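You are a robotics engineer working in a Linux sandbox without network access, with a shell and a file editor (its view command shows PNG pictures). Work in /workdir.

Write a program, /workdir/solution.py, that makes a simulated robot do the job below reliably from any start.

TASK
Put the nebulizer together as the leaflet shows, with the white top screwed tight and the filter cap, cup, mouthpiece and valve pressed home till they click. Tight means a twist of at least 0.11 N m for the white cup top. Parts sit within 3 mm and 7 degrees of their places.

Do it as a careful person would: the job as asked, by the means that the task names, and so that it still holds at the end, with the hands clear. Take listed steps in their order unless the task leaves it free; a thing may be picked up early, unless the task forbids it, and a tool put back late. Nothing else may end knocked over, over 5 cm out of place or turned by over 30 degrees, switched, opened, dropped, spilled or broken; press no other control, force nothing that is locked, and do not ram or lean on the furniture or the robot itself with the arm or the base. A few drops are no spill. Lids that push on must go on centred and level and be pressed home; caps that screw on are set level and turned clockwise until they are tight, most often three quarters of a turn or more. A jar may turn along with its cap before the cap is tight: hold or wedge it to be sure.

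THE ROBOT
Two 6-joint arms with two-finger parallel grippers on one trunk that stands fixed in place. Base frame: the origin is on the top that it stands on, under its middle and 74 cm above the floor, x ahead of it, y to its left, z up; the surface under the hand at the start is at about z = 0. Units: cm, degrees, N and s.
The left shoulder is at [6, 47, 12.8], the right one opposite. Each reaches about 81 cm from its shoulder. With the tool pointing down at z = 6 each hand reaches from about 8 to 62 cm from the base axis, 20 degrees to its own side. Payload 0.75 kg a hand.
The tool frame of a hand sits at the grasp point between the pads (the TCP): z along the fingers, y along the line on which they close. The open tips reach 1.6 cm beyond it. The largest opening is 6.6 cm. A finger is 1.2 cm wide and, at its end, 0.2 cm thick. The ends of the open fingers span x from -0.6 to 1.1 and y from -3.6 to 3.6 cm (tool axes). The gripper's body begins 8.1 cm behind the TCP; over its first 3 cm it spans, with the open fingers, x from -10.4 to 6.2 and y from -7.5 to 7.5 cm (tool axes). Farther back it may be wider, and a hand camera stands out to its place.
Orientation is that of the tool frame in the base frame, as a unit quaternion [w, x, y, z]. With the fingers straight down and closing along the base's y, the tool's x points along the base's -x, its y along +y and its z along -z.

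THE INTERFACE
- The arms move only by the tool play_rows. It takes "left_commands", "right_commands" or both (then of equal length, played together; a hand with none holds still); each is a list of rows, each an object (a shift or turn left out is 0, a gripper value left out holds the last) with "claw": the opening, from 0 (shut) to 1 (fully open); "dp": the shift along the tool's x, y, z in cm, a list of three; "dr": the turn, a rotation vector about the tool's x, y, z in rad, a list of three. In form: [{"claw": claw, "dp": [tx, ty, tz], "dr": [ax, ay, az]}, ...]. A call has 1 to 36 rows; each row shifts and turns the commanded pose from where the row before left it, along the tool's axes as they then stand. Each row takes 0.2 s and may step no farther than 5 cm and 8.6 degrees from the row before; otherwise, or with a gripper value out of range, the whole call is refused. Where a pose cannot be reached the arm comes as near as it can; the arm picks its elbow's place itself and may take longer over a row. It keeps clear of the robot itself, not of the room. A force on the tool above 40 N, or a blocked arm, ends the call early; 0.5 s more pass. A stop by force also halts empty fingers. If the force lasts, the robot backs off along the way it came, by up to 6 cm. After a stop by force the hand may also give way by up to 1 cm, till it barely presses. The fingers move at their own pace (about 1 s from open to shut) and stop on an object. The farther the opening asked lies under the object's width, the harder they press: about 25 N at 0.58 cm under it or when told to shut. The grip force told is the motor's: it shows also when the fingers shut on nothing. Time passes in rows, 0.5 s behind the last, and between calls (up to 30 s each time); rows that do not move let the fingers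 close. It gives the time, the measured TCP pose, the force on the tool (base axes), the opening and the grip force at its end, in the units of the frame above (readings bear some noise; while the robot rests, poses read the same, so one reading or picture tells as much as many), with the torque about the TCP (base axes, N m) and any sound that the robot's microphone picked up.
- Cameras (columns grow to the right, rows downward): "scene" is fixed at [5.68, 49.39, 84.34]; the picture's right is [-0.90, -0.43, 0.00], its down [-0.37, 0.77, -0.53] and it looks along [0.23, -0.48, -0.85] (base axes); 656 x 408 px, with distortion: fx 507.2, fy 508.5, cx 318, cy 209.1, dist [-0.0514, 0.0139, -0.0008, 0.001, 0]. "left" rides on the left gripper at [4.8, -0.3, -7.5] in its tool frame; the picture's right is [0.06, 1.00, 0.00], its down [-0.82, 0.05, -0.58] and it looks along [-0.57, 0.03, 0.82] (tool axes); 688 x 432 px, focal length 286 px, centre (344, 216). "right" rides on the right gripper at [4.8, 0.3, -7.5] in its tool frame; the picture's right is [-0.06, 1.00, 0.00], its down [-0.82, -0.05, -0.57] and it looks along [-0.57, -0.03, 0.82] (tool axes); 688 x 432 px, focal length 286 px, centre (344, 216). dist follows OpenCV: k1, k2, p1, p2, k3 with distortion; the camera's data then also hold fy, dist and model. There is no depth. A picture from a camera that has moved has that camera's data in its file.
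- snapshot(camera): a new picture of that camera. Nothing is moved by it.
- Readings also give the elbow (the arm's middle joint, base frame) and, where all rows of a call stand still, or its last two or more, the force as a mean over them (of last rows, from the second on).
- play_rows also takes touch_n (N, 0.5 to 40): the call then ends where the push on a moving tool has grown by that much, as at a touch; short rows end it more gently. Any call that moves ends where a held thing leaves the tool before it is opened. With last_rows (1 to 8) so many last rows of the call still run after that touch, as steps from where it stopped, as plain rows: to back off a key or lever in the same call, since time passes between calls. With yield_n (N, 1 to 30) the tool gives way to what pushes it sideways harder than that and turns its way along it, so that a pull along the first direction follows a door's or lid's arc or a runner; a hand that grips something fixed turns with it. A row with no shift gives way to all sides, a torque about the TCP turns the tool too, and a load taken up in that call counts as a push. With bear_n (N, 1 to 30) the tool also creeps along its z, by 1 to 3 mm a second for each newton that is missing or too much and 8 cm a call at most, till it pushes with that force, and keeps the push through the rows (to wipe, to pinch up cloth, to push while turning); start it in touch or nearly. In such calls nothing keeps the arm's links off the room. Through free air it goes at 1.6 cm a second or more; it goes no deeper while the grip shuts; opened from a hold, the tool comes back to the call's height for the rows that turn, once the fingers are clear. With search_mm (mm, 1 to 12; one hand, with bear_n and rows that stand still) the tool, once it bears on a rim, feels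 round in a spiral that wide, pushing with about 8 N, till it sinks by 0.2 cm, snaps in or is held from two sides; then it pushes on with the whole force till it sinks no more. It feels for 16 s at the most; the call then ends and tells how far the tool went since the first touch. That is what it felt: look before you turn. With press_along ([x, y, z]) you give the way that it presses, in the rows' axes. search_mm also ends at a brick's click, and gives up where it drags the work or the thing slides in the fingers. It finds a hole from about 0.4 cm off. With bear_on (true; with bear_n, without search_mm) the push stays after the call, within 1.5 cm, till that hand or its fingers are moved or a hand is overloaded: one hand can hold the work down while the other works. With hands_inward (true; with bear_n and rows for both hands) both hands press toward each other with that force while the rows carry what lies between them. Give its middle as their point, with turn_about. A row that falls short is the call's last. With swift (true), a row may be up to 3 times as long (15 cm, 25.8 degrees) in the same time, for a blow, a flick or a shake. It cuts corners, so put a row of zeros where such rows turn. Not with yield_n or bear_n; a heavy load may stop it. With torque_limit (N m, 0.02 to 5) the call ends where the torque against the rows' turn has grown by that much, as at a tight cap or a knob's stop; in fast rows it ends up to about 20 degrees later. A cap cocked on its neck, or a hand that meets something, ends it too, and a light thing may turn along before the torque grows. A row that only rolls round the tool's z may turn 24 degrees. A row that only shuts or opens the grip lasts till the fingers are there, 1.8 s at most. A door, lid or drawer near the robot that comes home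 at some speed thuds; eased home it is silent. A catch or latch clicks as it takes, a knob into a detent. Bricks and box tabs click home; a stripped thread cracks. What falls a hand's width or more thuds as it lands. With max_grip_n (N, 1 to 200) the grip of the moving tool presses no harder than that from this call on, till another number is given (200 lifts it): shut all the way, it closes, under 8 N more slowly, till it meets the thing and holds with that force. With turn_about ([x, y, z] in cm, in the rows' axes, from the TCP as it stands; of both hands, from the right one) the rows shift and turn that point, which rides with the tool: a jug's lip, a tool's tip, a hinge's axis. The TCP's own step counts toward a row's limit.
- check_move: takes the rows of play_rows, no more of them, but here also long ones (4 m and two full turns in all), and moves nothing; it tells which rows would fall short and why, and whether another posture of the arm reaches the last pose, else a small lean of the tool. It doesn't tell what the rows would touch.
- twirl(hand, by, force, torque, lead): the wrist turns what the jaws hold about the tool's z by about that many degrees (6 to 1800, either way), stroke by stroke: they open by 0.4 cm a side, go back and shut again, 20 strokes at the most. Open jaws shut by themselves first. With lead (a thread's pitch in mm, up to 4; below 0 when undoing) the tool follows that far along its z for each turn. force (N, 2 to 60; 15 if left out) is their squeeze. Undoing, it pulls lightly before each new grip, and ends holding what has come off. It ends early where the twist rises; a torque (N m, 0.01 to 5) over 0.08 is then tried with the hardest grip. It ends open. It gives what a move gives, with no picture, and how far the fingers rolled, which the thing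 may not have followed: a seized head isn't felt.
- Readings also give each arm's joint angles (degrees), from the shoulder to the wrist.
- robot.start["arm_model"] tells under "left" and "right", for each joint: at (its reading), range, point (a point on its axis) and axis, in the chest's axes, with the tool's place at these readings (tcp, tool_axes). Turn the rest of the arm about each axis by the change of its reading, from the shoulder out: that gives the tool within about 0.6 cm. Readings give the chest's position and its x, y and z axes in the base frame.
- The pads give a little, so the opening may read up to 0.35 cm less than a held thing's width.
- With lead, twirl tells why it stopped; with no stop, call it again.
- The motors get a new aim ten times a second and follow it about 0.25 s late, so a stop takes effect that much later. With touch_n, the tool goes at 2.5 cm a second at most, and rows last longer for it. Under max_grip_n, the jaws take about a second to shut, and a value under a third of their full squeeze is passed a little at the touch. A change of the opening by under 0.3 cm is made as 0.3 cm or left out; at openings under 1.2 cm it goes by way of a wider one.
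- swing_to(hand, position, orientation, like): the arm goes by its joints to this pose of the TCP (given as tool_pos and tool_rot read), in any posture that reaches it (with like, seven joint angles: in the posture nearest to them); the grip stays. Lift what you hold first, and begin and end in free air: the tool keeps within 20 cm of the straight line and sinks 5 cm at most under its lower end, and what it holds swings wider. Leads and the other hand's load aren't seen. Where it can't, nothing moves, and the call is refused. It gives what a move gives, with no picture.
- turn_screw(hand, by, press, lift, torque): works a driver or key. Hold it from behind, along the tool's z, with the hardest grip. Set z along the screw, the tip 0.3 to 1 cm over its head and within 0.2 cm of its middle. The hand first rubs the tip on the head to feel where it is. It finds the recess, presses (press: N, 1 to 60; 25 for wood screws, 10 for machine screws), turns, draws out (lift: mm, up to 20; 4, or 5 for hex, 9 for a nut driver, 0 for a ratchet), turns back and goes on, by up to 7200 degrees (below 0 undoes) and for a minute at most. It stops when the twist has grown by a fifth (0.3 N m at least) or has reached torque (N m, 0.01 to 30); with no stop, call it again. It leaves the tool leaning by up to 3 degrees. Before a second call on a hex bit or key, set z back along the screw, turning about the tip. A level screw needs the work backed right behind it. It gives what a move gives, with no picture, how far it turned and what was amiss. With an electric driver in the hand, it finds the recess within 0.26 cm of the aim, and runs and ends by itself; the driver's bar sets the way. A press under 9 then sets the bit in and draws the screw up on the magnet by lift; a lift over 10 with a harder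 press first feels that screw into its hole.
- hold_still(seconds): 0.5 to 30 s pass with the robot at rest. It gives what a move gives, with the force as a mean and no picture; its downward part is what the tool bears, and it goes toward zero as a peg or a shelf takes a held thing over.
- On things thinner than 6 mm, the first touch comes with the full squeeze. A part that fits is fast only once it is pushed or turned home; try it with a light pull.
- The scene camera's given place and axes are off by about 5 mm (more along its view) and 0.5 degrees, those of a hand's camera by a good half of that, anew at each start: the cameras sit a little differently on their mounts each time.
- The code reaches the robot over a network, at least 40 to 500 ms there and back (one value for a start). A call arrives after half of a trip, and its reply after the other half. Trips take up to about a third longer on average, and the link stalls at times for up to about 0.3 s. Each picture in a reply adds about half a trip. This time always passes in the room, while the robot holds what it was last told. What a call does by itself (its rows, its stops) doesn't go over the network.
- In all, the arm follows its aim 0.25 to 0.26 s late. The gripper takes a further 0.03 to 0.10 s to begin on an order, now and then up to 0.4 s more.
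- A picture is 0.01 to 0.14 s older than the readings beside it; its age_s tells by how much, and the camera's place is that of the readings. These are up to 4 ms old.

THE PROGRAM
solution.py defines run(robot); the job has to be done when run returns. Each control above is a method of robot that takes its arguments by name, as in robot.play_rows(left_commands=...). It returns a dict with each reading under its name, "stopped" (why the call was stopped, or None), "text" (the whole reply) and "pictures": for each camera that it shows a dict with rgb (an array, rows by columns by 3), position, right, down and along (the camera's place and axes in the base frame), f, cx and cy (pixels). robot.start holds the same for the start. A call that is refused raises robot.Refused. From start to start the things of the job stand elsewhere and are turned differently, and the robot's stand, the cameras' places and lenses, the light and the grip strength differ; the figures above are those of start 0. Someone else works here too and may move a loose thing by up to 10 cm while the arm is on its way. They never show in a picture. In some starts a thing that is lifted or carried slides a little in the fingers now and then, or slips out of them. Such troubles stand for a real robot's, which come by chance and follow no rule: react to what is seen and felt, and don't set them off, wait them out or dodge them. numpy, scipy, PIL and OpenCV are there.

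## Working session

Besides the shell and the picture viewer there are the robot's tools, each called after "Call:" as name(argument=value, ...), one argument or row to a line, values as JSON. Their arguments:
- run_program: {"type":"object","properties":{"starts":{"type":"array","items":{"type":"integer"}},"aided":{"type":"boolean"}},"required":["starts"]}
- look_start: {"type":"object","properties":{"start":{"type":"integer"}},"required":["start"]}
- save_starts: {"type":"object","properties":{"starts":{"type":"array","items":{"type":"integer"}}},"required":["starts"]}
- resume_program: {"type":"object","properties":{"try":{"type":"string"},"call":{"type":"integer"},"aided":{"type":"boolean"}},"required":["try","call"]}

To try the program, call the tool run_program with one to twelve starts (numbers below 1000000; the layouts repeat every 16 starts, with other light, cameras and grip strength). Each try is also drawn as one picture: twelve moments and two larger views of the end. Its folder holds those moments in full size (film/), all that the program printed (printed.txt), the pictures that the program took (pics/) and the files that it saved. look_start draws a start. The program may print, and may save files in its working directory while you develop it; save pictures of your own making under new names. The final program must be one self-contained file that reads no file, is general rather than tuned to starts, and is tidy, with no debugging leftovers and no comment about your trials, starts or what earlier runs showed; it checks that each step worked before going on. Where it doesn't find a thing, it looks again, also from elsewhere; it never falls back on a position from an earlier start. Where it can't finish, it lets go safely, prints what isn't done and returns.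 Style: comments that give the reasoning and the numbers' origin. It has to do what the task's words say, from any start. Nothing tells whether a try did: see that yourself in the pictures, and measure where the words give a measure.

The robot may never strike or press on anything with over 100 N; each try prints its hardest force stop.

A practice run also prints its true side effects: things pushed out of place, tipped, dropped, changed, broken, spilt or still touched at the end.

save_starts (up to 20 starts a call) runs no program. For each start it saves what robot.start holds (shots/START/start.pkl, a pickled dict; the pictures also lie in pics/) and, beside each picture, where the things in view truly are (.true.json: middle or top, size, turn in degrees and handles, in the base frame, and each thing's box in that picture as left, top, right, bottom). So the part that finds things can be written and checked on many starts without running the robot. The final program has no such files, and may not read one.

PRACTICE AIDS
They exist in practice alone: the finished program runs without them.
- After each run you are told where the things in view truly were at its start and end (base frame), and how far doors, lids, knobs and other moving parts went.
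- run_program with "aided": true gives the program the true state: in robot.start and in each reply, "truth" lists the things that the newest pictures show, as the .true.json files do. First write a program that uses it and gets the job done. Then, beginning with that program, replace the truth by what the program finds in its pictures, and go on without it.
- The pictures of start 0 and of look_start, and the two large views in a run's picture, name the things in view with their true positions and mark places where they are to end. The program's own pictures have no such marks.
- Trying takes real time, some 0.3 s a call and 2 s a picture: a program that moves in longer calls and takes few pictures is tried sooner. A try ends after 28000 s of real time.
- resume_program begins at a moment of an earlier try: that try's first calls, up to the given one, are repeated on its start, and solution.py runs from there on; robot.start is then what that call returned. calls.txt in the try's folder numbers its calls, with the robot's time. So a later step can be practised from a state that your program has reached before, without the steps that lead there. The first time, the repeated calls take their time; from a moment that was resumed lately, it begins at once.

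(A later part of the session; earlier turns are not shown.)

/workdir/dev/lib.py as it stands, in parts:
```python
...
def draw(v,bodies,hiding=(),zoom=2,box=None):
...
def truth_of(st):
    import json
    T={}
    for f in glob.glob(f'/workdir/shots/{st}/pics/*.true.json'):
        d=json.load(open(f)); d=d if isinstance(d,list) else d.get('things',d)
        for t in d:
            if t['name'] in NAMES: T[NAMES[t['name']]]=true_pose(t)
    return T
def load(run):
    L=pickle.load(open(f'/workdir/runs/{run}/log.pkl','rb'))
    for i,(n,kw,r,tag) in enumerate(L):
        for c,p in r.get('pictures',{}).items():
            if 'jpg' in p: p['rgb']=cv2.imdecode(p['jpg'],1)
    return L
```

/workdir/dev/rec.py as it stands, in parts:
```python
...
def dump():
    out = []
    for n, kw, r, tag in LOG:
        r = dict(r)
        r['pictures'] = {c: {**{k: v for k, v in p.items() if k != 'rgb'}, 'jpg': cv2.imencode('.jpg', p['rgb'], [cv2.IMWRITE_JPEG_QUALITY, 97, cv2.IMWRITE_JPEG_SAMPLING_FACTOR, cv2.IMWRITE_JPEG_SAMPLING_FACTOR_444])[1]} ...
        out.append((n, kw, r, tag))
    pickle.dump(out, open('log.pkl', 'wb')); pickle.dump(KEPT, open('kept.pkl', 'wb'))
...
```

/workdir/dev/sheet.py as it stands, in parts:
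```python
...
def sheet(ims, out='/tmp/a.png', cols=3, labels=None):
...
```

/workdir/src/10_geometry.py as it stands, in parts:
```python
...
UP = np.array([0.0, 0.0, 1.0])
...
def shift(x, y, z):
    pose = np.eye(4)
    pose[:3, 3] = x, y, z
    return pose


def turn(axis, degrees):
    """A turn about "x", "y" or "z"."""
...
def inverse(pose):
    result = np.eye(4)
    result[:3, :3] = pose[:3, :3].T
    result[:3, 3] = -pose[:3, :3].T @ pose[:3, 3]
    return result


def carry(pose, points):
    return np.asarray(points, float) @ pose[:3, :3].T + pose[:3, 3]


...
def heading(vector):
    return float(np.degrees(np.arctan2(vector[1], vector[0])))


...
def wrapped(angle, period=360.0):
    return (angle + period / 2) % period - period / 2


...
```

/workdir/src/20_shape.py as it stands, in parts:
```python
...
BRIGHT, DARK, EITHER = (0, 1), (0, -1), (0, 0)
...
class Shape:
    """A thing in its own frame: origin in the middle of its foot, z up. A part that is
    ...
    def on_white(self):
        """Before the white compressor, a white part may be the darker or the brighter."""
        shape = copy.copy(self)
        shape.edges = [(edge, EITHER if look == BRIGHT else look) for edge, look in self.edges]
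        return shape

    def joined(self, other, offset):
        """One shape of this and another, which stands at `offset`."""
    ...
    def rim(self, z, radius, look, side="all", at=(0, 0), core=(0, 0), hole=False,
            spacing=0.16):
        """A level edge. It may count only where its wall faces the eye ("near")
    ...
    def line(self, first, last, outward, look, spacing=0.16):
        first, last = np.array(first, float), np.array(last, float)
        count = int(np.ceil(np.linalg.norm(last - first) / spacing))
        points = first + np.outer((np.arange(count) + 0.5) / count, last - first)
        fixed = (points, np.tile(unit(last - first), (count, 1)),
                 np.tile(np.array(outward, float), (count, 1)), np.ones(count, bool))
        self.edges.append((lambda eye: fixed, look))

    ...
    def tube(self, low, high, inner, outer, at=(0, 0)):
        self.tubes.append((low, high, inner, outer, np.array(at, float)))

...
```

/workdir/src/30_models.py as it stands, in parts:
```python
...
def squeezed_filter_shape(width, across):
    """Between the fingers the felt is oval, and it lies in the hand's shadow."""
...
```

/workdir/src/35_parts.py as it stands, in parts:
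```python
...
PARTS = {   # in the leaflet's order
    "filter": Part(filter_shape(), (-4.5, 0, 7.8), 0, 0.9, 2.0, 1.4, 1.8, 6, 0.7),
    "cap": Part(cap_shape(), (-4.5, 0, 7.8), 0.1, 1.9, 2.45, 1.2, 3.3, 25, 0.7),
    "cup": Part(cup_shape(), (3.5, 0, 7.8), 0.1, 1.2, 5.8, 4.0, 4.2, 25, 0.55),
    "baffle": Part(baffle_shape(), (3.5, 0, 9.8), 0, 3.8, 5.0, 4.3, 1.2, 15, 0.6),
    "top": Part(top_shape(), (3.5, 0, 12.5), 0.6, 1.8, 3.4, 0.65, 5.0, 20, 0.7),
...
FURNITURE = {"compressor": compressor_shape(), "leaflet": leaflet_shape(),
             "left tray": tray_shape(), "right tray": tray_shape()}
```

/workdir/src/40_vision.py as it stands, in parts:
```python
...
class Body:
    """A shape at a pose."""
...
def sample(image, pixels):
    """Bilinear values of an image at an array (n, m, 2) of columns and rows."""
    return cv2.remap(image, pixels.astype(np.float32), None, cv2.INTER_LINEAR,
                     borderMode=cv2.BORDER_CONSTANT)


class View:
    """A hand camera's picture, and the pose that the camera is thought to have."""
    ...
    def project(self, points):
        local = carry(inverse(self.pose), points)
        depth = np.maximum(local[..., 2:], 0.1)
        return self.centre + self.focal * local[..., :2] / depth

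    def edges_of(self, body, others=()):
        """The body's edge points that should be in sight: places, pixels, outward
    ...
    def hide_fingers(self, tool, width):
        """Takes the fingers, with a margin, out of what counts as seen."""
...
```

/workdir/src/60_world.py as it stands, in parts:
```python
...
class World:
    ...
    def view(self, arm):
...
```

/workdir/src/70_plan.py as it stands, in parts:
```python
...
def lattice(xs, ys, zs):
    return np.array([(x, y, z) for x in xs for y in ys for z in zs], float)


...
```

```bash
cd /workdir; sed -n '/== fit mouthpiece 0/,$p' runs/009_start5/log.txt | cut -c1-150 | grep -v "look right\|track" | head -90; echo ======; sed -n '/== fit mouthpiece 0/,/== fit mouthpiece 1/p' runs/009_start11/log.txt | cut -c1-150 | tail -58
```

```text
[374] == fit mouthpiece 0
[374]    off mouthpiece [-19.15 -25.36 -13.62] 0.0 -138.9
[374]    plan 0.97 right 10
[379]    miss [-0.02  0.07  0.08  0.23  0.19 -0.19]
[381]    miss [ 0.03  0.17  0.03 -0.15 -0.08  0.03]
[383]    miss [ 0.01  0.09 -0.01 -0.15 -0.01  0.13]
[384]    EST mouthpiece [ 33.   -29.22   0.38] yaw -87.3 tilt 0.0 rel [-15.65 -25.35   0.39] TRUE [31.5, -29.8, 2.7] yaw -88.0 tilt 0 z [0.4, 4.9]
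[385]    shut 2.71 21.7
[394]    miss [ 0.2   0.22 -0.77 -0.87  0.21 -0.56]
[396]    miss [-0.01  0.14 -0.27 -0.36 -0.51 -0.04]
[398]    miss [-0.04  0.03 -0.14 -0.37 -0.37 -0.24]
[400]    miss [ 0.05 -0.02 -0.09 -0.18 -0.04  0.04]
[401]    in 1.6 [ 0.   -0.   -0.04 -0.29 -0.07 -0.04] [10.0, 22.1, 6.2]
[402]    in 1.07 [ 0.06 -0.03  0.08 -0.07 -0.18  0.01] [9.6, 21.1, 7.6]
[403]    in 0.53 [ 0.04 -0.07  0.49  0.38 -0.29 -0.05] [9.3, 19.3, 8.9]
[404]    in 0.0 [ 0.01 -0.06  0.35  0.57 -0.26  0.26] [7.5, 14.4, 12.3]
[405]    push [ 0.   -0.07  0.33  0.45 -0.46  0.14] [2.94, 6.18, 8.32]
[407]    rest [ 0.05 -0.06  0.36  0.82 -0.15  0.22]
[411]    EST mouthpiece [24.97  1.49 14.59] yaw 51.4 tilt 2.2 rel [ 3.52 -0.01 14.58] TRUE [26.3, 0.1, 16.8] yaw 51.0 tilt 2 z [14.4, 19.1]
[411]    off mouthpiece [ 0.02 -0.01  0.58] 2.2 -0.4
[411] press mouthpiece left 0
[414]    look left compr=0.88 right=0.96 mouth=0.80 valve=1.00
[417]    look left compr=0.86 right=1.00 mouth=0.79 valve=0.98
[417]    miss [-0.12 -0.03  0.14  0.14 -0.35 -0.17]
[419]    look left compr=0.87 right=0.94 mouth=0.76 valve=0.98
[419]    miss [-0.01 -0.04 -0.39  0.59  0.26 -0.22]
[421]    push [-0.04  0.04  0.32 -0.62 -0.08  0.3 ] [6.03, -15.68, 16.61] 1.45
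[422]    push [-0.04  0.13  0.3  -0.45 -0.24  0.21] [-2.85, 3.1, 5.0] 1.47
[423]    push [-0.    0.18  0.29 -0.29 -0.39  0.29] [-1.66, -0.82, 9.06] 1.47
[424]    push [-0.01  0.27  0.15  0.03 -0.23  0.37] [-4.3, 4.34, 10.94] 1.47
[425]    push [ 0.09  0.23 -0.32  0.52 -0.54  0.41] [-0.21, -4.92, 14.45] 1.3
[426]    push [ 0.1   0.23 -0.33  0.6  -0.62  0.42] [-0.39, -6.34, 18.32] 1.3
[427]    push [ 0.12  0.23 -0.36  0.77 -0.94  0.41] [0.49, -8.74, 22.81] 1.3
[428]      # play_rows ['heard: snap']
[428]    push [ 0.15  0.29 -0.86  1.34 -1.02  0.45] [-2.86, -3.22, 20.29] 1.1
[432]    look left compr=0.88 right=0.98 mouth=0.79 valve=1.00
[432]    EST mouthpiece [25.03  1.57 14.02] yaw 47.0 tilt 1.7 rel [ 3.54  0.02 14.02] TRUE [26.3, 0.1, 16.3] yaw 46.0 tilt 3 z [13.9, 18.6]
[432]    off mouthpiece [0.04 0.02 0.12] 1.7 -4.7
[432] == fit valve 0
[432]    off valve [-24.52 -18.43 -17.53] 0.1 -51.7
[432]    plan 0.97 right 10
[437]    miss [-0.    0.07 -0.03  0.11  0.07  0.06]
[439]    miss [-0.07  0.01  0.    0.05  0.03  0.01]
[441]    miss [ 0.06  0.09 -0.    0.02 -0.   -0.03]
[442]    EST valve [ 24.29 -29.13   0.35] yaw -0.0 tilt 0.0 rel [-21.03 -18.43   0.37] TRUE [24.1, -29.6, 1.3] yaw -88.0 tilt 0 z [0.4, 2.3]
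[443]    shut 2.86 22.7
[451]    miss [ 0.17  0.25 -0.82 -1.28  0.08 -0.43]
[453]    miss [-0.03  0.12 -0.32 -0.05 -0.07 -0.09]
[455]    miss [-0.01  0.07 -0.11 -0.01 -0.07 -0.07]
[457]    miss [ 0.01  0.03 -0.03 -0.05 -0.04 -0.08]
[458]    in 0.3 [-0.04  0.    0.21  0.3   0.1   0.25] [7.5, 21.4, 8.2]
[459]    in 0.0 [-0.04  0.02  0.48  0.45 -0.07  0.23] [6.3, 14.0, 9.3]
[460]    push [-0.07 -0.12  0.42  0.38 -0.16  0.28] [2.19, 4.45, 2.53]
[461]    push [-0.07 -0.13  0.42  0.38 -0.16  0.28] [2.56, 5.8, 4.18]
[462]    push [-0.06 -0.16  0.34  0.3  -0.07  0.29] [3.26, 8.29, 8.45]
[464]    rest [-0.04 -0.17  0.33  0.84 -0.07  0.12]
[468]    EST valve [24.99  1.4  18.24] yaw 71.8 tilt 1.4 rel [ 3.43 -0.05 18.24] TRUE [25.1, 0.9, 19.2] yaw -16.0 tilt 1 z [18.2, 20.2]
[468]    off valve [-0.07 -0.05  0.31] 1.3 20.1
[468] press valve left 0
[471]    look left compr=0.81 left =1.00 right=1.00 valve=0.96
[474]    look left compr=0.82 left =1.00 right=1.00 valve=0.98
[474]    miss [ 0.07 -0.26 -1.08  1.08  0.38  0.05]
[476]    look left compr=0.83 left =1.00 right=1.00 valve=1.00
[476]    miss [-0.04 -0.1  -0.42  0.58  0.34 -0.05]
[478]    push [ 0.09  0.1   0.09 -0.06 -0.44 -0.09] [3.08, -9.2, 3.13] 1.3
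[479]    push [ 0.12  0.14  0.08  0.06 -0.47 -0.2 ] [1.49, -5.36, 3.23] 1.32
[480]    push [ 0.1   0.22  0.07  0.36 -0.66 -0.09] [-1.85, 0.79, 3.02] 1.34
[481]    push [ 0.2   0.28 -0.06  0.31 -0.89 -0.12] [-0.48, -3.21, 8.72] 1.34
[482]    push [ 0.19  0.29 -0.07  0.42 -0.91 -0.12] [1.68, -8.2, 13.52] 1.36
[483]    push [ 0.16  0.28 -0.1   0.58 -1.19 -0.12] [-5.14, 4.39, 7.63] 1.36
[484]    push [ 0.15  0.27 -0.11  0.67 -1.33 -0.13] [1.21, -10.69, 20.39] 1.36
[485]      # play_rows ['heard: snap']
[485]    push [ 0.15  0.27 -0.42  1.   -1.42 -0.15] [1.83, -13.25, 23.69] 1.39
[489]    look left compr=0.81 left =1.00 right=1.00 valve=0.99
[489]    EST valve [25.04  1.6  17.78] yaw 71.8 tilt 1.0 rel [ 3.57  0.06 17.77] TRUE [25.2, 1.1, 18.7] yaw -16.0 tilt 1 z [17.7, 19.7]
[489]    off valve [ 0.07  0.06 -0.05] 1.0 19.8
======
[390]    miss [ 0.    0.06  0.08  0.1   0.23 -0.08]
[391]    look right right=1.00 mouth=0.81
[392]    miss [-0.03  0.02  0.02  0.42 -0.04 -0.05]
[393]    look right right=1.00 mouth=0.82
[393]    EST mouthpiece [ 30.93 -24.83   0.38] yaw -81.7 tilt 0.0 rel [ 12.05 -26.12   0.37] TRUE [29.6, -25.3, 2.7] yaw -82.0 tilt 0 z [0.4, 4.9]
[394]    shut 2.69 22.9
[396]    look right right=1.00
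[396]    track 0.7 [-0.08  0.   -0.01 -0.21 -0.62 -0.46] w 2.69 23.0
[398]    look right compr=0.84 left =1.00
[398]    track 0.72 [-0.01 -0.02 -0.01  0.19 -0.21  0.05] w 2.69 22.7
[400]    look right compr=0.91 left =1.00
[400]    track 0.74 [ 0.01  0.01  0.   -0.11  0.12  0.03] w 2.69 22.9
[402]    look right compr=0.81 left =1.00
[402]    track 0.73 [ 0.02  0.   -0.01 -0.1   0.17 -0.13] w 2.69 23.6
[402]    miss [ 0.14  0.09 -0.64 -0.57  0.16  0.21]
[404]    look right compr=0.83 left =1.00
[404]    track 0.72 [ 0.    0.   -0.   -0.01  0.05  0.04] w 2.69 23.5
[404]    miss [ 0.01  0.06 -0.24 -0.35  0.19  0.14]
[406]    look right compr=0.87 left =1.00
[406]    track 0.73 [ 0.    0.01  0.   -0.14  0.   -0.05] w 2.69 23.1
[406]    miss [ 0.01 -0.02 -0.12  0.04 -0.12  0.23]
[408]    look right compr=0.90 left =1.00
[408]    track 0.73 [-0.    0.01 -0.   -0.1  -0.04 -0.08] w 2.69 23.7
[408]    miss [-0.02  0.04 -0.03  0.2   0.21 -0.13]
[409]    in 1.6 [-0.03  0.06  0.02  0.18  0.01  0.14] [11.5, 24.0, 7.5]
[410]    in 1.07 [ 0.03  0.06  0.3   0.35  0.   -0.28] [11.8, 21.8, 8.6]
[411]    in 0.53 [-0.03 -0.02  0.79  0.77 -0.29  0.01] [-4.1, -8.1, -9.3]
[412]    in 0.0 [-0.01  0.02  0.93  0.79 -0.55 -0.03] [2.7, 6.0, 7.7]
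[413]    push [-0.02  0.02  0.64  0.67 -0.35  0.07] [4.32, 8.75, 10.93]
[415]    look right compr=0.79 left =1.00
[415]    track 0.77 [ 0.02  0.    0.   -0.02  0.39 -0.49] w 2.69 23.2
[415]    rest [-0.03  0.02  0.83  0.13 -0.21  0.85]
[417]    look right compr=0.84 left =0.93 mouth=0.79
[419]    look right compr=0.80 left =1.00 mouth=0.78
[419]    EST mouthpiece [30.98  2.54 14.6 ] yaw -16.6 tilt 1.3 rel [ 3.52 -0.   14.59] TRUE [30.8, 0.9, 17.1] yaw -18.0 tilt 1 z [14.8, 19.3]
[419]    off mouthpiece [ 0.02 -0.    0.59] 1.3 2.0
[419] press mouthpiece left 5
[422]    look left compr=0.88 right=0.95 mouth=0.78
[425]    look left compr=0.90 right=0.98 mouth=0.82
[425]    miss [ 0.   -0.21 -0.77  0.88  0.4  -0.06]
[427]    look left compr=0.91 right=1.00 mouth=0.88
[427]    miss [ 0.01 -0.09 -0.32  0.54  0.39 -0.07]
[429]    push [ 0.05  0.07  0.04 -0.31 -0.34  0.12] [8.14, -15.19, 8.28] 1.33
[430]    push [ 0.06  0.13 -0.05 -0.1  -0.2   0.13] [6.99, -14.71, 10.31] 1.31
[431]    push [ 0.08  0.34 -0.08  0.45 -0.38  0.31] [1.57, -4.91, 7.16] 1.3
[432]    push [ 0.09  0.39 -0.21  0.5  -0.54  0.29] [1.33, -4.69, 9.53] 1.25
[433]    push [ 0.07  0.39 -0.22  0.7  -0.66  0.21] [1.45, -5.83, 10.1] 1.25
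[434]    push [ 0.07  0.4  -0.22  0.74 -0.81  0.21] [1.08, -5.76, 15.01] 1.25
[435]    push [ 0.05  0.4  -0.23  0.77 -0.97  0.31] [0.91, -5.93, 16.18] 1.25
[436]    push [ 0.05  0.41 -0.25  0.83 -1.13  0.11] [-3.51, -0.51, 16.33] 1.24
[437]    push [ 0.02  0.47 -0.24  1.08 -1.15  0.13] [-1.98, -2.93, 20.99] 1.23
[438]    push [ 0.01  0.47 -0.26  1.27 -1.27  0.09] [1.82, -9.83, 27.38] 1.22
[439]      # play_rows ['stopped in row 4 (left hand): the force on the tool passed its limit at 40 N (the readings are from after the stop); the comm
[439]    push [-0.01  0.45 -0.24  1.22 -1.37 -0.01] [4.75, -16.65, 38.53] 1.22
[443]    look left compr=0.87 right=0.95 mouth=0.78
[443]    EST mouthpiece [30.97  2.68 14.66] yaw -18.0 tilt 4.3 rel [ 3.51  0.03 14.65] TRUE [30.8, 1.1, 17.0] yaw -18.0 tilt 5 z [14.5, 19.5]
[443] TROUBLE the mouthpiece did not click
[443] == fit mouthpiece 1
```

```bash
cd /workdir && sed -n '1,/== fit filter 3/p' runs/009_start6/log.txt | cut -c1-140 | grep -v "EST [^f]"; echo ======; sed -n '/== fit cup 0/,/== fit cup 1/p' runs/009_start1/log.txt | cut -c1-150
```

```text
[0] -- find right tray
[3]    look right 
[3]    search right tray 1.0 [ 29.6 -27.6   0. ]
[5]    look right right=1.00
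[7]    look right right=0.99
[7]    search baffle 0.97 [ 24.62 -22.45   0.3 ]
[7]    search top 0.93 [ 32.27 -23.05   0.3 ]
[7]    search mouthpiece 0.93 [ 32.42 -30.85   0.3 ]
[7]    search valve 1.0 [ 23.72 -29.95   0.3 ]
[7] -- find compressor
[9]    look right 
[9]    search compressor 0.87 [31.4 -6.   0. ]
[11]    look right compr=0.92
[11] -- find left tray
[14]    look left compr=0.63
[14]    search left tray 1.0 [30.4 17.2  0. ]
[16]    look left compr=0.96 left =0.98
[18]    look left compr=0.84 left =0.97
[18]    search filter 1.0 [27.43 20.66  0.3 ]
[18]    search cap 0.98 [26.83 13.16  0.3 ]
[18]    search cup 0.82 [34.18 16.76  0.3 ]
[18]    EST filter [27.32 20.61  0.36] yaw -0.0 tilt 0.0 rel [ 11.87 -23.81   0.36] TRUE [26.8, 20.9, 1.4] yaw -92.0 tilt 0 z [0.4, 2.4]
[18] == fit filter 0
[18]    off filter [ 16.37 -23.81  -7.44] 0.0 -162.3
[18]    plan 1.96 left 20
[21]    look left compr=0.71 left =1.00 filte=0.90 cap=0.99 cup=0.57
[22]    miss [-0.07 -0.01  0.04 -0.07  0.24 -0.12]
[23]    look left compr=0.74 left =0.95 filte=0.86 cap=0.91 cup=0.32
[23] TROUBLE something has been moved
[23] == fit filter 1
[23] -- find cup
[26]    look left compr=0.85 left =1.00 cap=0.93 cup=0.80
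[26]    off filter [ 16.42 -23.85  -7.45] 0.0 -162.2
[26]    plan 1.97 left 20
[29]    look left compr=0.73 left =1.00 filte=0.95 cap=0.98 cup=0.57
[30]    miss [-0.03 -0.11  0.01 -0.16  0.26 -0.41]
[31]    look left compr=0.73 left =0.96 filte=0.84 cap=0.95 cup=0.39
[32]    miss [ 0.02 -0.14  0.08 -0.16  0.23 -0.36]
[33]    look left compr=0.81 left =0.97 filte=0.83 cap=0.95
[34]    miss [ 0.   -0.09  0.06 -0.44  0.01  0.27]
[35]    look left compr=0.72 left =0.93 filte=0.87 cap=0.89
[35]    EST filter [27.31 20.63  0.35] yaw -0.0 tilt 0.0 rel [ 11.98 -23.84   0.36] TRUE [26.8, 20.9, 1.4] yaw -92.0 tilt 0 z [0.4, 2.4]
[36]    shut 1.41 9.2
[38]    look left compr=0.79 left =0.88 cap=0.81 cup=0.37
[38]    track 0.85 [-0.08  0.03  0.03 -0.39 -0.91  0.62] w 1.33 5.6
[40]    look left compr=0.94 right=0.76 baffl=0.95 top=0.98 valve=0.92
[40]    track 0.68 [ 0.   -0.    0.02  0.05 -0.13 -0.03] w 1.33 5.8
[42]    look left compr=0.91 right=0.98 baffl=0.98 top=0.96 valve=0.99
[42]    track 1.0 [-0.02 -0.    0.02  0.08 -0.28 -0.06] w 1.33 5.5
[44]    look left compr=0.89 right=0.89 baffl=0.92 top=0.95 valve=0.94
[44]    track 0.94 [ 0.02  0.   -0.    0.03  0.21 -0.05] w 1.33 5.8
[44]    miss [-0.11 -0.15 -1.1   0.86  0.86 -0.04]
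[46]    look left compr=0.87 right=0.87 baffl=0.90 top=0.94 valve=0.98
[46]    track 0.96 [ 0.01 -0.   -0.01  0.07  0.17 -0.06] w 1.33 5.9
[46]    miss [ 0.07  0.   -0.47  0.53 -0.02 -0.03]
[48]    look left compr=0.87 right=0.88 baffl=0.91 top=0.92 valve=0.98
[48]    track 1.0 [ 0.   -0.   -0.01  0.06  0.14 -0.06] w 1.33 5.9
[48]    miss [ 0.07  0.03 -0.18  0.28  0.07  0.28]
[50]    look left compr=0.86 right=0.87 baffl=0.92 top=0.89 valve=0.98
[50]    track 1.0 [ 0.   -0.   -0.    0.06  0.13 -0.06] w 1.33 6.0
[50]    miss [ 0.02 -0.1  -0.08 -0.07  0.18  0.09]
[51]    in 0.6 [-0.03 -0.06  0.1  -0.16  0.11 -0.29] [9.9, -19.1, 0.9]
[52]    in 0.3 [-0.04 -0.09 -0.03 -0.41  0.11 -0.3 ] [13.1, -22.2, 2.4]
[53]    in 0.0 [-0.04 -0.05 -0.01 -0.44 -0.13 -0.16] [10.1, -17.0, 7.3]
[54]    push [-0.04 -0.05 -0.01 -0.36 -0.14  0.1 ] [8.75, -15.17, 6.53]
[55]    push [-0.06 -0.04 -0.01 -0.31 -0.01  0.25] [8.32, -13.72, 8.13]
[57]    look left compr=0.84 right=0.86 baffl=0.89 top=0.91
[57]    wide track 0.49 0.61
[57]    track 0.61 [ 0.32 -0.01  0.57  0.16 13.5  -0.19] w 1.33 5.6
[57]    rest [ 0.34 -0.61 -0.54 11.17  7.67  0.18]
[59]    look left compr=0.85 right=0.88 filte=0.58 baffl=0.91 top=0.88
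[61]    look left compr=0.91 right=0.87 filte=0.56 baffl=0.88 top=0.97 valve=0.94
[61]    EST filter [35.51 -6.88  7.12] yaw 32.5 tilt 13.6 rel [-4.37 -0.02  7.13] TRUE [35.0, -6.7, 8.8] yaw -65.0 tilt 0 z [7.8, 9.8]
[61]    off filter [ 0.13 -0.02 -0.67] 13.5 -129.7
[61] TROUBLE the filter does not sit right
[61] == fit filter 2
[61]    off filter [ 0.13 -0.02 -0.67] 13.5 -129.7
[61]    plan 1.46 right 0
[65]    look right compr=0.99 right=1.00 filte=0.72 baffl=1.00 top=0.98 mouth=0.79
[66]    miss [ 0.04  0.01 -0.63 -0.2   0.06 -0.  ]
[67]    look right compr=1.00 right=1.00 filte=0.68 top=0.97 mouth=0.82
[68]    miss [-0.04  0.05  0.05 -0.23  0.12  0.21]
[69]    look right compr=0.96 right=1.00 filte=0.71 top=0.95 mouth=0.76
[70]    miss [-0.16  0.08 -0.23  0.05  0.22  0.1 ]
[71]    look right compr=0.94 right=1.00 filte=0.71 top=0.96 mouth=0.77
[71]    EST filter [35.41 -6.74  7.87] yaw 32.5 tilt 9.0 rel [-4.18 -0.16  7.88] TRUE [35.0, -6.7, 8.8] yaw -65.0 tilt 0 z [7.8, 9.8]
[72]    shut 1.37 4.7
[74]    look right compr=0.87 right=0.99 baffl=1.00 top=0.97 mouth=0.79
[74]    wide track 0.64 0.79
[74]    track 0.79 [ 0.25 -0.01 -0.17  0.16 13.79 -0.09] w 1.37 5.1
[76]    look right compr=0.88 left =0.91 cap=0.99 cup=0.45
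[76]    wide track 0.54 0.62
[76]    track 0.62 [-0.21  0.06  0.21  0.05 15.94 -0.65] w 1.37 5.1
[78]    look right compr=0.94 left =1.00 cup=0.60
[78]    track 0.7 [-0.01  0.    0.   -0.02  0.19 -0.03] w 1.37 5.1
[80]    look right compr=0.90 left =1.00 cap=1.00 cup=0.62
[80]    wide track 0.61 0.65
[80]    track 0.61 [-0.    0.01  0.01 -0.03  0.29 -0.07] w 1.37 4.9
[80]    miss [ 0.09 -0.11  0.25 -0.07  0.47 -0.05]
[82]    look right compr=0.91 left =1.00 cap=1.00 cup=0.61
[82]    track 0.7 [-0.    0.    0.01 -0.01  0.2  -0.04] w 1.37 5.0
[82]    miss [ 0.11  0.14  0.33  0.24 -0.27 -0.07]
[84]    look right compr=0.92 left =1.00 cup=0.53
[84]    wide track 0.63 0.67
[84]    track 0.63 [ 0.   -0.    0.01  0.02  0.16 -0.01] w 1.37 4.9
[84]    miss [ 0.01 -0.    0.11  0.05 -0.16  0.1 ]
[86]    look right compr=0.89 left =1.00 cup=0.62
[86]    wide track 0.62 0.68
[86]    track 0.62 [-0.   -0.01  0.    0.03  0.18  0.04] w 1.37 5.2
[86]    miss [ 0.03 -0.04 -0.03 -0.08 -0.02 -0.17]
[87]    in 0.6 [ 0.04 -0.07  0.03  0.   -0.09 -0.18] [1.7, 1.5, 7.1]
[88]    in 0.3 [ 0.03  0.01  0.19  0.18 -0.26 -0.17] [-0.1, 2.4, 6.2]
[89]    in 0.0 [ 0.05  0.06  0.46  0.3  -0.52  0.12] [-0.5, 1.9, 12.6]
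[90]    push [ 0.06  0.06  0.45  0.94 -0.11 -0.27] [0.21, 2.87, 15.25]
[92]    look right compr=0.90 left =0.98 cup=0.82
[92]    wide track 0.41 0.64
[92]    track 0.64 [ 0.03 -0.04 -0.31  0.05 15.42 -0.02] w 1.37 4.4
[92]    rest [ 0.2   0.17  1.1  -9.26 11.41 -1.93]
[92] TROUBLE the filter does not go in
[92] == fit filter 3
======
[104] == fit cup 0
[104]    off cup [18.76  2.81 -7.51] 0.0 -44.3
[106]    look left left =1.00 cup=0.81
[106]    EST cup [35.35 29.75  0.4 ] yaw 85.6 tilt 0.0 rel [22.25  2.81  0.39] TRUE [35.0, 30.1, 3.3] yaw -93.0 tilt 0 z [0.4, 6.2]
[108]    look left left =1.00 cup=0.79
[108]    EST cup [35.35 29.75  0.39] yaw 172.1 tilt 0.0 rel [22.25  2.81  0.39] TRUE [35.0, 30.1, 3.3] yaw -93.0 tilt 0 z [0.4, 6.2]
[108]    plan 0.4 left 0
[111]    look left left =1.00 cup=0.84
[112]    miss [-0.03  0.03  0.01  0.03  0.19  0.16]
[113]    look left left =1.00 cup=0.84
[114]    miss [-0.01  0.01  0.01 -0.09 -0.01  0.13]
[115]    look left left =1.00 cup=0.85
[116]    miss [-0.06 -0.08  0.02 -0.09 -0.02 -0.03]
[117]    look left left =1.00 cup=0.86
[117]    EST cup [35.34 29.76  0.39] yaw 172.1 tilt 0.0 rel [22.26  2.83  0.39] TRUE [35.0, 30.1, 3.3] yaw -93.0 tilt 0 z [0.4, 6.2]
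[118]    shut 3.97 22.6
[120]    look left left =1.00
[120]    track 0.75 [-0.    0.01  0.23 -0.13 -0.76 -0.  ] w 3.97 23.0
[122]    look left compr=0.95 left =1.00 right=0.88 baffl=0.98
[122]    wide track 0.67 0.9
[122]    track 0.9 [ 0.05  0.01  0.22 -0.09  0.77 -0.  ] w 3.97 22.2
[124]    look left compr=0.92 left =0.97 right=0.96 baffl=0.89 valve=0.99
[124]    track 0.92 [-0.01 -0.   -0.   -0.02 -0.12  0.04] w 3.97 21.9
[126]    look left compr=0.94 left =1.00 right=0.92 baffl=1.00
[126]    track 0.85 [ 0.02  0.02 -0.   -0.09  0.19 -0.01] w 3.97 22.7
[126]    miss [-0.02 -0.24 -0.43  0.6   0.31 -0.06]
[128]    look left compr=0.94 left =1.00 right=0.96 baffl=1.00
[128]    track 0.84 [ 0.    0.    0.01  0.01  0.04 -0.01] w 3.97 22.2
[128]    miss [-0.01 -0.03 -0.11 -0.02  0.15 -0.06]
[130]    look left compr=0.95 left =1.00 right=0.96 baffl=1.00
[130]    track 0.83 [ 0.    0.   -0.   -0.03  0.03  0.  ] w 3.97 22.7
[130]    miss [ 0.08  0.09 -0.01  0.18 -0.24  0.32]
[132]    look left compr=0.97 left =1.00 right=0.98 baffl=1.00
[132]    track 0.84 [-0.01 -0.    0.01  0.01 -0.04 -0.01] w 3.97 22.2
[132]    miss [-0.04  0.   -0.16 -0.17 -0.1   0.12]
[133]    in 0.9 [-0.08 -0.02  0.19 -0.34 -0.09 -0.24] [2.9, -2.7, 5.5]
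[134]    in 0.45 [-0.   -0.01  0.53 -0.37 -0.2  -0.25] [4.1, -6.3, 15.9]
[135]    in 0.0 [-0.    0.    0.97 -0.69 -0.6  -0.26] [0.9, 0.6, 15.7]
[136]    push [-0.    0.    0.96 -0.69 -0.6  -0.26] [3.34, -3.12, 18.44]
[138]    look left compr=0.95 left =1.00 right=0.95 baffl=1.00
[138]    track 0.86 [ 0.04 -0.   -0.    0.05  0.44 -0.  ] w 3.97 22.0
[138]    rest [ 0.02  0.01  1.   -0.62 -0.28 -0.38]
[138] TROUBLE the cup does not go in
[138] == fit cup 1
```

```bash
cd /workdir && cat > dev/show.py <<'E'
"""show.py RUN idx... : overlay of believed poses; -f full, -n no overlay, -z:NAME zoom on a thing"""
from lib import *
run=sys.argv[1]; L=load(run); K=pickle.load(open(f'/workdir/runs/{run}/kept.pkl','rb'))
full='-f' in sys.argv; ids=[int(a) for a in sys.argv[2:] if a[0]!='-']; ims=[]; z=[a[3:] for a in sys.argv if a.startswith('-z:')]
for i in ids:
    v,B=scene_of(L,K,i)
    box=(184,0,504,300); zoom=1.25
    if z: c=v.project(carry(B[z[0]].pose,(0,0,1.5))); c=np.clip(c,60,(628,372)); box=(c[0]-60,c[1]-60,c[0]+60,c[1]+60); zoom=3
    for b in ([[]] if '-n' in sys.argv else [[],list(B.values())] if '-b' in sys.argv else [list(B.values())]):
        ims.append(draw(v,b,zoom=1) if full else draw(v,b,zoom=zoom,box=np.round(box)))
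sheet(ims,cols=(2 if len(ims)<=4 else 3) if full else min(4,len(ims)),labels=np.repeat(ids,len(ims)//len(ids)).tolist())
E
cat >> dev/lib.py <<'E'
def scene_of(L,K,i):
    k=K[i]; v=View(L[i][2]['pictures'][k['side']],k['pose']); v.hide_fingers(k['tool'],k['width'])
    SH={**FURNITURE,**{n:p.shape for n,p in PARTS.items()}}
    if len(k['things'])>=3 and i>22:
        for n,p in PARTS.items():
            if n in k['things'] or (k['load'] and k['load'][0]==n): break
            SH['compressor']=SH['compressor'].joined(p.shape.on_white(),p.seat)
    B={n:Body(SH[n].on_white() if p[2,3]>5 else SH[n],p) for n,p in k['things'].items()}
    if k['load']:
        n,p=k['load']; B[n]=Body(squeezed_filter_shape(k['width'],p[1,:3]) if n=='filter' else SH[n].on_white(),k['tool']@p)
    return v,B
def kept(run): return pickle.load(open(f'/workdir/runs/{run}/kept.pkl','rb'))
E
python3 dev/show.py 009_start1 106 108 -z:cup -b; grep -h "EST cup" runs/009_start{5,11}/log.txt | cut -c1-150 | head -14
```

```text
[18]    EST cup [31.32 21.9   0.34] yaw 30.4 tilt 0.0 rel [24.02  8.15  0.34] TRUE [31.7, 21.4, 3.3] yaw -82.0 tilt 0 z [0.4, 6.2]
[111]    EST cup [31.37 21.92  0.4 ] yaw 97.1 tilt 0.0 rel [24.15  8.23  0.4 ] TRUE [31.7, 21.4, 3.3] yaw -82.0 tilt 0 z [0.4, 6.2]
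[113]    EST cup [31.37 21.92  0.39] yaw -174.8 tilt 0.0 rel [24.15  8.23  0.4 ] TRUE [31.7, 21.4, 3.3] yaw -82.0 tilt 0 z [0.4, 6.2]
[122]    EST cup [31.36 21.92  0.4 ] yaw -173.9 tilt 0.0 rel [24.14  8.25  0.4 ] TRUE [31.7, 21.4, 3.3] yaw -82.0 tilt 0 z [0.4, 6.2]
[148]    EST cup [24.74  0.65  7.96] yaw 140.6 tilt 2.5 rel [ 3.39 -0.09  7.97] TRUE [24.9, 0.3, 10.8] yaw -128.0 tilt 0 z [7.9, 13.7]
[167]    EST cup [24.71  0.83  7.72] yaw 140.5 tilt 4.6 rel [ 3.32 -0.13  7.72] TRUE [24.9, 0.6, 10.7] yaw -129.0 tilt 0 z [7.8, 13.6]
[18]    EST cup [29.22 27.63  0.37] yaw 30.3 tilt 0.0 rel [-5.31 23.44  0.37] TRUE [29.6, 27.4, 3.3] yaw -101.0 tilt 0 z [0.4, 6.2]
[108]    EST cup [29.23 27.69  0.4 ] yaw 79.6 tilt 0.0 rel [-5.3  23.41  0.38] TRUE [29.6, 27.4, 3.3] yaw -101.0 tilt 0 z [0.4, 6.2]
[110]    EST cup [29.23 27.69  0.39] yaw 79.2 tilt 0.0 rel [-5.29 23.41  0.38] TRUE [29.6, 27.4, 3.3] yaw -101.0 tilt 0 z [0.4, 6.2]
[119]    EST cup [29.22 27.7   0.4 ] yaw 79.3 tilt 0.0 rel [-5.32 23.42  0.39] TRUE [29.6, 27.4, 3.3] yaw -101.0 tilt 0 z [0.4, 6.2]
[146]    EST cup [30.71  2.65  8.  ] yaw 72.2 tilt 2.8 rel [ 3.64 -0.02  7.99] TRUE [30.9, 2.4, 10.8] yaw -107.0 tilt 0 z [7.9, 13.7]
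[163]    EST cup [30.62  2.64  7.98] yaw 72.0 tilt 3.0 rel [ 3.58 -0.15  7.97] TRUE [30.9, 2.5, 10.7] yaw -107.0 tilt 0 z [7.8, 13.6]Traceback (most recent call last):
  File "/workdir/dev/show.py", line 10, in <module>
    ims.append(draw(v,b,zoom=1) if full else draw(v,b,zoom=zoom,box=np.round(box)))
                                             ~~~~^^^^^^^^^^^^^^^^^^^^^^^^^^^^^^^^^
  File "/workdir/dev/lib.py", line 30, in draw
    if box: im=im[int(box[1]*zoom):int(box[3]*zoom),int(box[0]*zoom):int(box[2]*zoom)]
       ^^^
ValueError: The truth value of an array with more than one element is ambiguous. Use a.any() or a.all()
```

View /tmp/a.png

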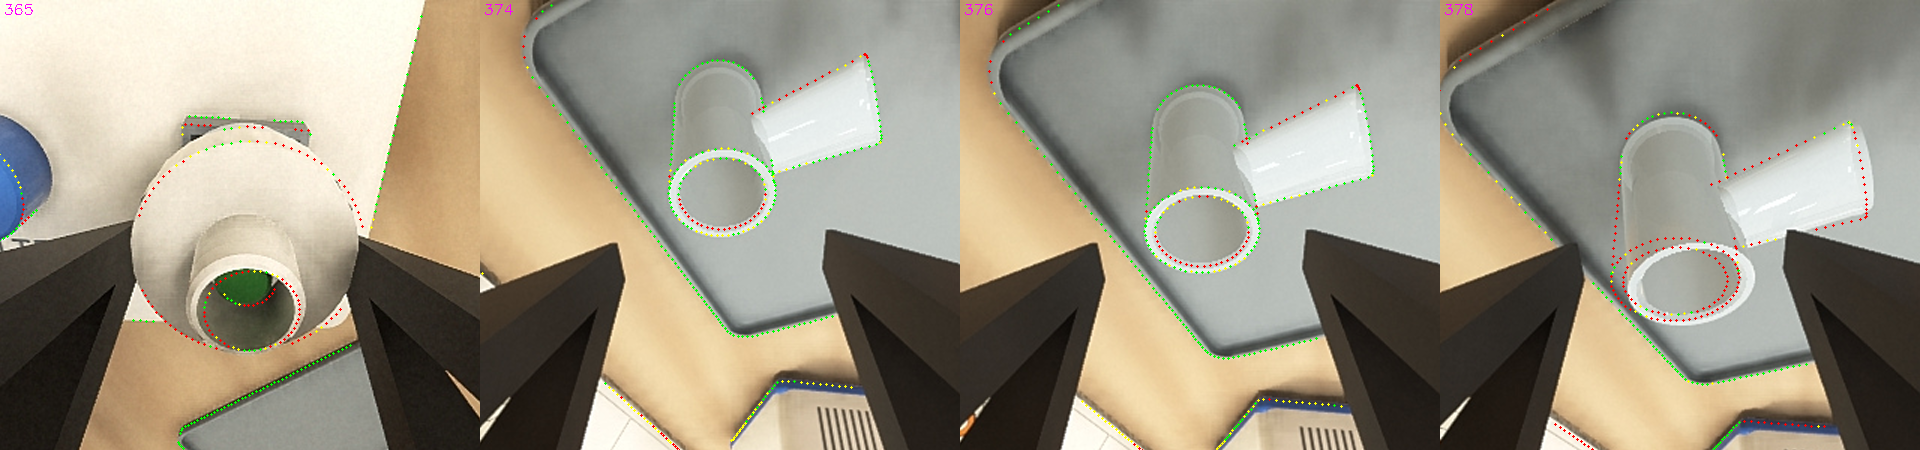

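```bash
cd /workdir && sed -i 's/box=np.round(box)/box=tuple(np.round(box))/' dev/show.py && python3 dev/show.py 009_start1 106 108 -z:cup -b && cp /tmp/a.png /tmp/b.png && python3 dev/show.py 009_start5 148 167 -z:cup -b && python3 -c "
from PIL import Image; import numpy as np
Image.fromarray(np.vstack([np.array(Image.open(f'/tmp/{n}.png')) for n in 'ba'])).save('/tmp/a.png')"
```

```text
(no output)
```

View /tmp/a.png

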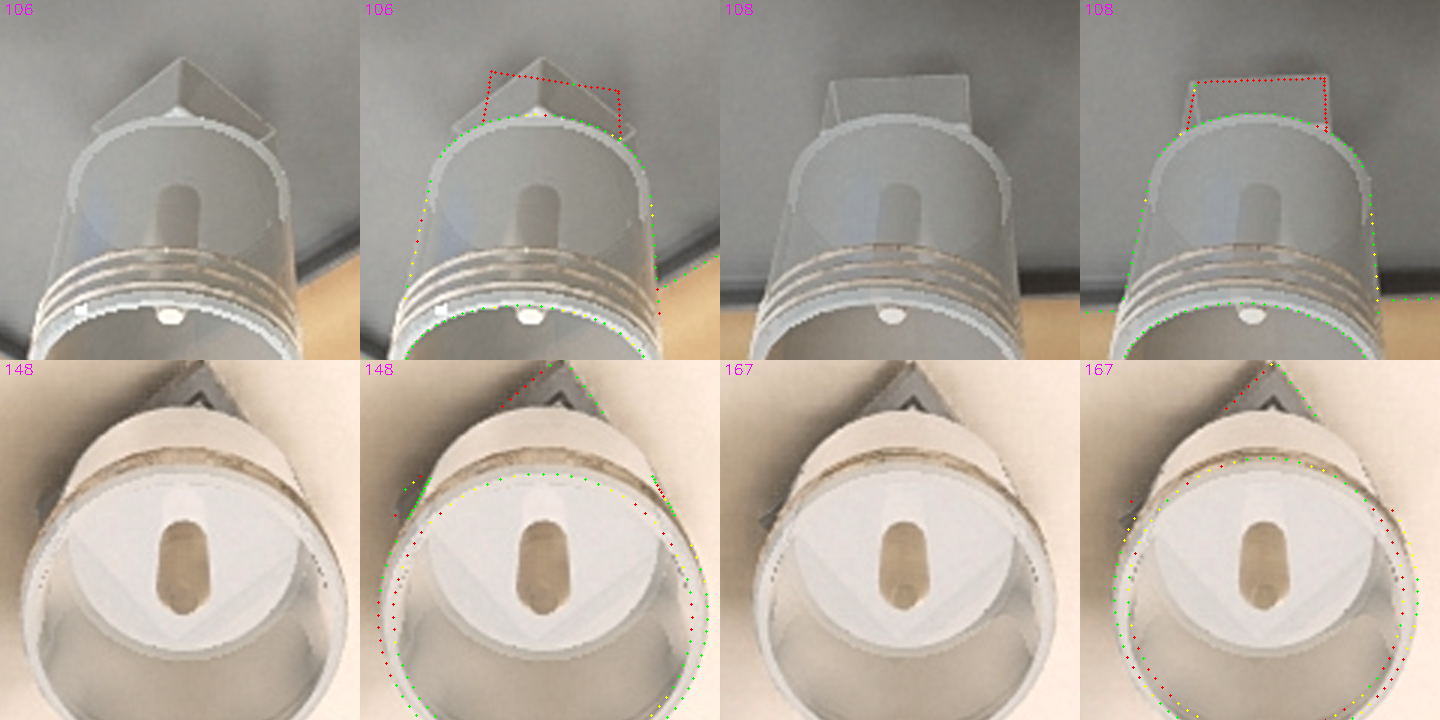

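```bash
cd /workdir && cat > dev/c1.py <<'E'
from lib import *
import re
D=[]
for run in sorted(os.listdir('runs')):
    if run<'007' or not os.path.exists(f'runs/{run}/kept.pkl'): continue
    K=kept(run); L=None
    for i,k in K.items():
        if 'cup' not in k['things'] or 'compressor' not in k['things'] or k['things']['cup'][2,3]>2 or k['load']: continue
        d=k['things']['cup'][:3,3]-k['pose'][:3,3]; loc=carry(inverse(k['pose']),k['things']['cup'][:3,3])
        if np.linalg.norm(d)<20 and np.hypot(*d[:2])>0.6*np.linalg.norm(d) and abs(loc[0])<2 and k['width']>6:
            L=L or load(run); v,B=scene_of(L,K,i)
            t=[x for x in L[i][2].get('truth',[]) if x['name']=='nebulizer cup']
            if not t or np.linalg.norm(t[0]['centre'][:2]-B['cup'].pose[:2,3])>1.5: continue
            st=int(run.split('start')[1])%16; bias=wrapped(heading(K[max(j for j in K if j<30)]['things']['left tray'][:,0])-heading(truth_of(st)['trayL'][:,0]),90)
            D.append((run,i,v,B['cup'].pose,t[0]['yaw']+bias/2))
pickle.dump([(r,i,v.rgb,v.focal,v.centre,v.free,v.pose,p,y) for r,i,v,p,y in D],open('/tmp/cups.pkl','wb')); print(len(D))
ims=[]
for r,i,v,p,y in D:
    c=v.project(p[:3,3]); ims.append(draw(v,[],zoom=3,box=tuple(np.round((c[0]-45,c[1]-30,c[0]+45,c[1]+40)))))
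sheet(ims,cols=6,labels=[f'{r} {i}' for r,i,*_ in D])
E
python3 dev/c1.py
```

```text
12
```

View /tmp/a.png

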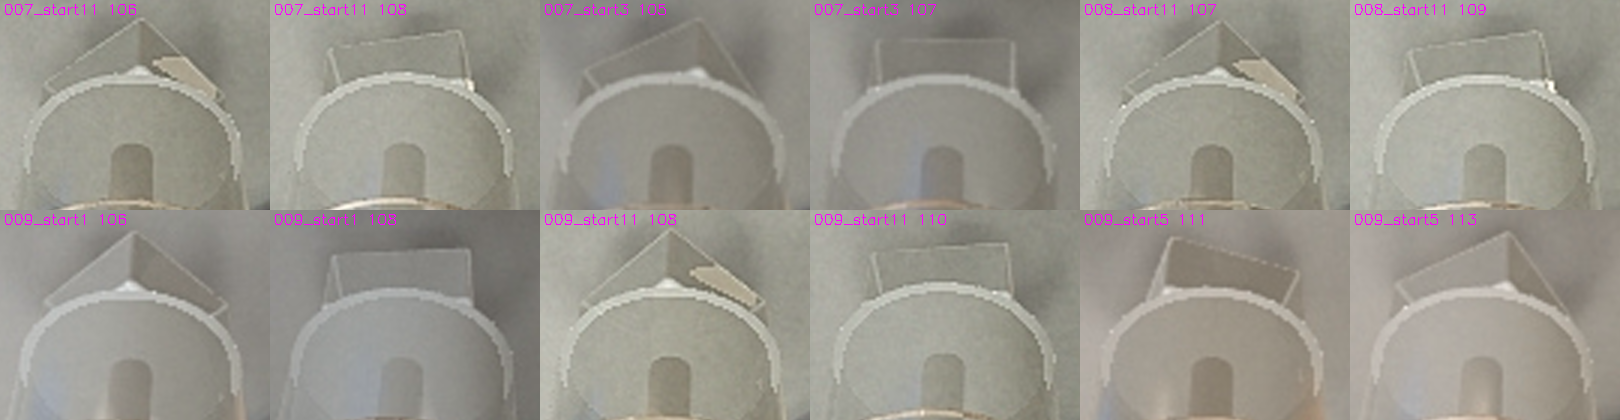

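```bash
cd /workdir && cat > dev/c2.py <<'E'
from lib import *
D=[]
for r,i,rgb,f,c,free,vp,p,y in pickle.load(open('/tmp/cups.pkl','rb')):
    v=View(dict(rgb=rgb,f=f,cx=c[0]+.5,cy=c[1]+.5),vp); v.free=free; D.append((r,i,v,p,y))
Y=np.arange(0,90,0.5)
def scores(view,cup,half=1.36,sole=0.03,sig=1.0,rng=1.0):
    grey=cv2.GaussianBlur(view.rgb.astype(np.float32).mean(2),(0,0),0.7)
    bevels=Shape()
    bevels.rim(sole,0,BRIGHT,"near",core=(half,half),spacing=0.08)
    for q in range(4):
        corner=turn('z',90*q)[:3,:3]@(half,half,0)
        bevels.line(corner,corner+1.8*UP,np.cross(UP,corner),BRIGHT,0.08)
    bevels.box((-half+.15,-half+.15,0),(half-.15,half-.15,2)); bevels.tube(1.85,5.8,-1,2.25)
    offs=lattice(*[np.arange(-rng,rng+.01,0.5)]*2,[0])[:,:2]
    out=[]
    for yaw in Y:
        _,px,n,_,_=view.edges_of(Body(bevels,shift(*cup[:3,3])@turn('z',yaw)))
        at=px[:,None]+offs; mid=sample(grey,at)
        ridge=mid-np.maximum(sample(grey,at+1.7*n[:,None]),sample(grey,at-1.7*n[:,None])) if sig==0 else mid-(sample(grey,at+1.7*n[:,None])+sample(grey,at-1.7*n[:,None]))/2
        out.append(np.tanh(ridge/8).mean(0).max())
    return np.array(out)
for sig in (0,1):
 for rng in (0.5,1.5):
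  for half in (1.30,1.33,1.36,1.39):
    S=[scores(v,p,half,sig=sig,rng=rng) for r,i,v,p,y in D]
    e=np.array([wrapped(Y[s.argmax()]-d[4],90) for s,d in zip(S,D)])
    print(sig,rng,half,'score %.2f min %.2f'%(np.mean([s.max() for s in S]),np.min([s.max() for s in S])),'second %.2f'%np.max([s[np.abs(wrapped(Y-Y[s.argmax()],90))>10].max() for s in S]),e.round(1))
E
python3 dev/c2.py
```

```text
0 0.5 1.3 score 0.10 min -0.05 second -0.10 [-2.7 -3.7 -2.9 -1.9 -3.8 -3.8 -3.3 -2.3 -3.2 -1.7  4.8 -1.7]
0 0.5 1.33 score 0.10 min -0.04 second -0.09 [-3.2 -3.7 -2.4 -0.9 -4.3 -3.8 -3.3 -2.3 -3.2  0.3  3.8 -1.2]
0 0.5 1.36 score 0.06 min -0.16 second -0.10 [ -2.2  -3.7  -0.4   0.6  -3.8  -3.8  -2.8 -35.3  -2.7  -0.2   3.8   0.3]
0 0.5 1.39 score 0.02 min -0.16 second -0.12 [ -3.2  -2.7   0.6   2.1  -3.8  -2.8  -2.8 -34.3  -2.7  -0.2   1.8   3.3]
0 1.5 1.3 score 0.12 min 0.01 second -0.06 [-3.2 -3.7 -2.4 -1.9 -3.8 -3.8 -3.3 -2.3 -2.7 -0.7  6.8 -0.7]
0 1.5 1.33 score 0.11 min -0.02 second -0.08 [-3.2 -3.7 -2.4 -0.9 -4.3 -3.8 -3.3 -2.3 -3.2  0.3  3.8 -0.7]
0 1.5 1.36 score 0.07 min -0.09 second -0.09 [-2.2 -3.7 -0.4  0.6 -3.8 -3.8 -2.8  2.7 -2.7 -0.2  3.8  0.3]
0 1.5 1.39 score 0.04 min -0.13 second -0.11 [-3.2 -4.2  0.6  0.1 -3.8 -2.8 -2.8  2.2 -2.7 -0.2  4.3  3.3]
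1 0.5 1.3 score 0.47 min 0.25 second 0.26 [ 2.3 -3.2 -2.9 -0.9  2.2 -3.3  2.2 -0.8  2.8 -1.7  3.3  2.8]
1 0.5 1.33 score 0.51 min 0.35 second 0.22 [ 2.3 -1.7  1.1  0.1  1.7 -2.3  1.7 -1.3  1.8 -0.7  2.3  2.8]
1 0.5 1.36 score 0.50 min 0.38 second 0.16 [ 1.8 -2.2  1.1  0.6  1.7 -1.8  1.2 -0.8  1.8 -0.7  2.8  2.3]
1 0.5 1.39 score 0.47 min 0.37 second 0.16 [ 1.8 -1.2  1.1  1.6  1.7 -1.3  1.2 -0.3  1.8 -0.7  2.8  2.3]
1 1.5 1.3 score 0.53 min 0.38 second 0.26 [ 1.3 -1.7  2.1  0.6  2.2 -2.3  1.7 -0.8  1.8 -0.2  1.8  2.8]
1 1.5 1.33 score 0.52 min 0.36 second 0.24 [ 2.3 -1.7  1.1  0.1  1.7 -2.3  1.7 -1.3  1.8 -0.7  2.3  2.8]
1 1.5 1.36 score 0.50 min 0.38 second 0.20 [ 1.8 -2.2  1.1  0.6  1.7 -1.8  1.2 -0.8  1.8 -0.7  2.8  2.3]
1 1.5 1.39 score 0.48 min 0.37 second 0.21 [ 1.8 -1.2  1.1  5.6  1.7 -1.3  1.7 -0.8  1.8 -0.7  2.8  2.3]
```

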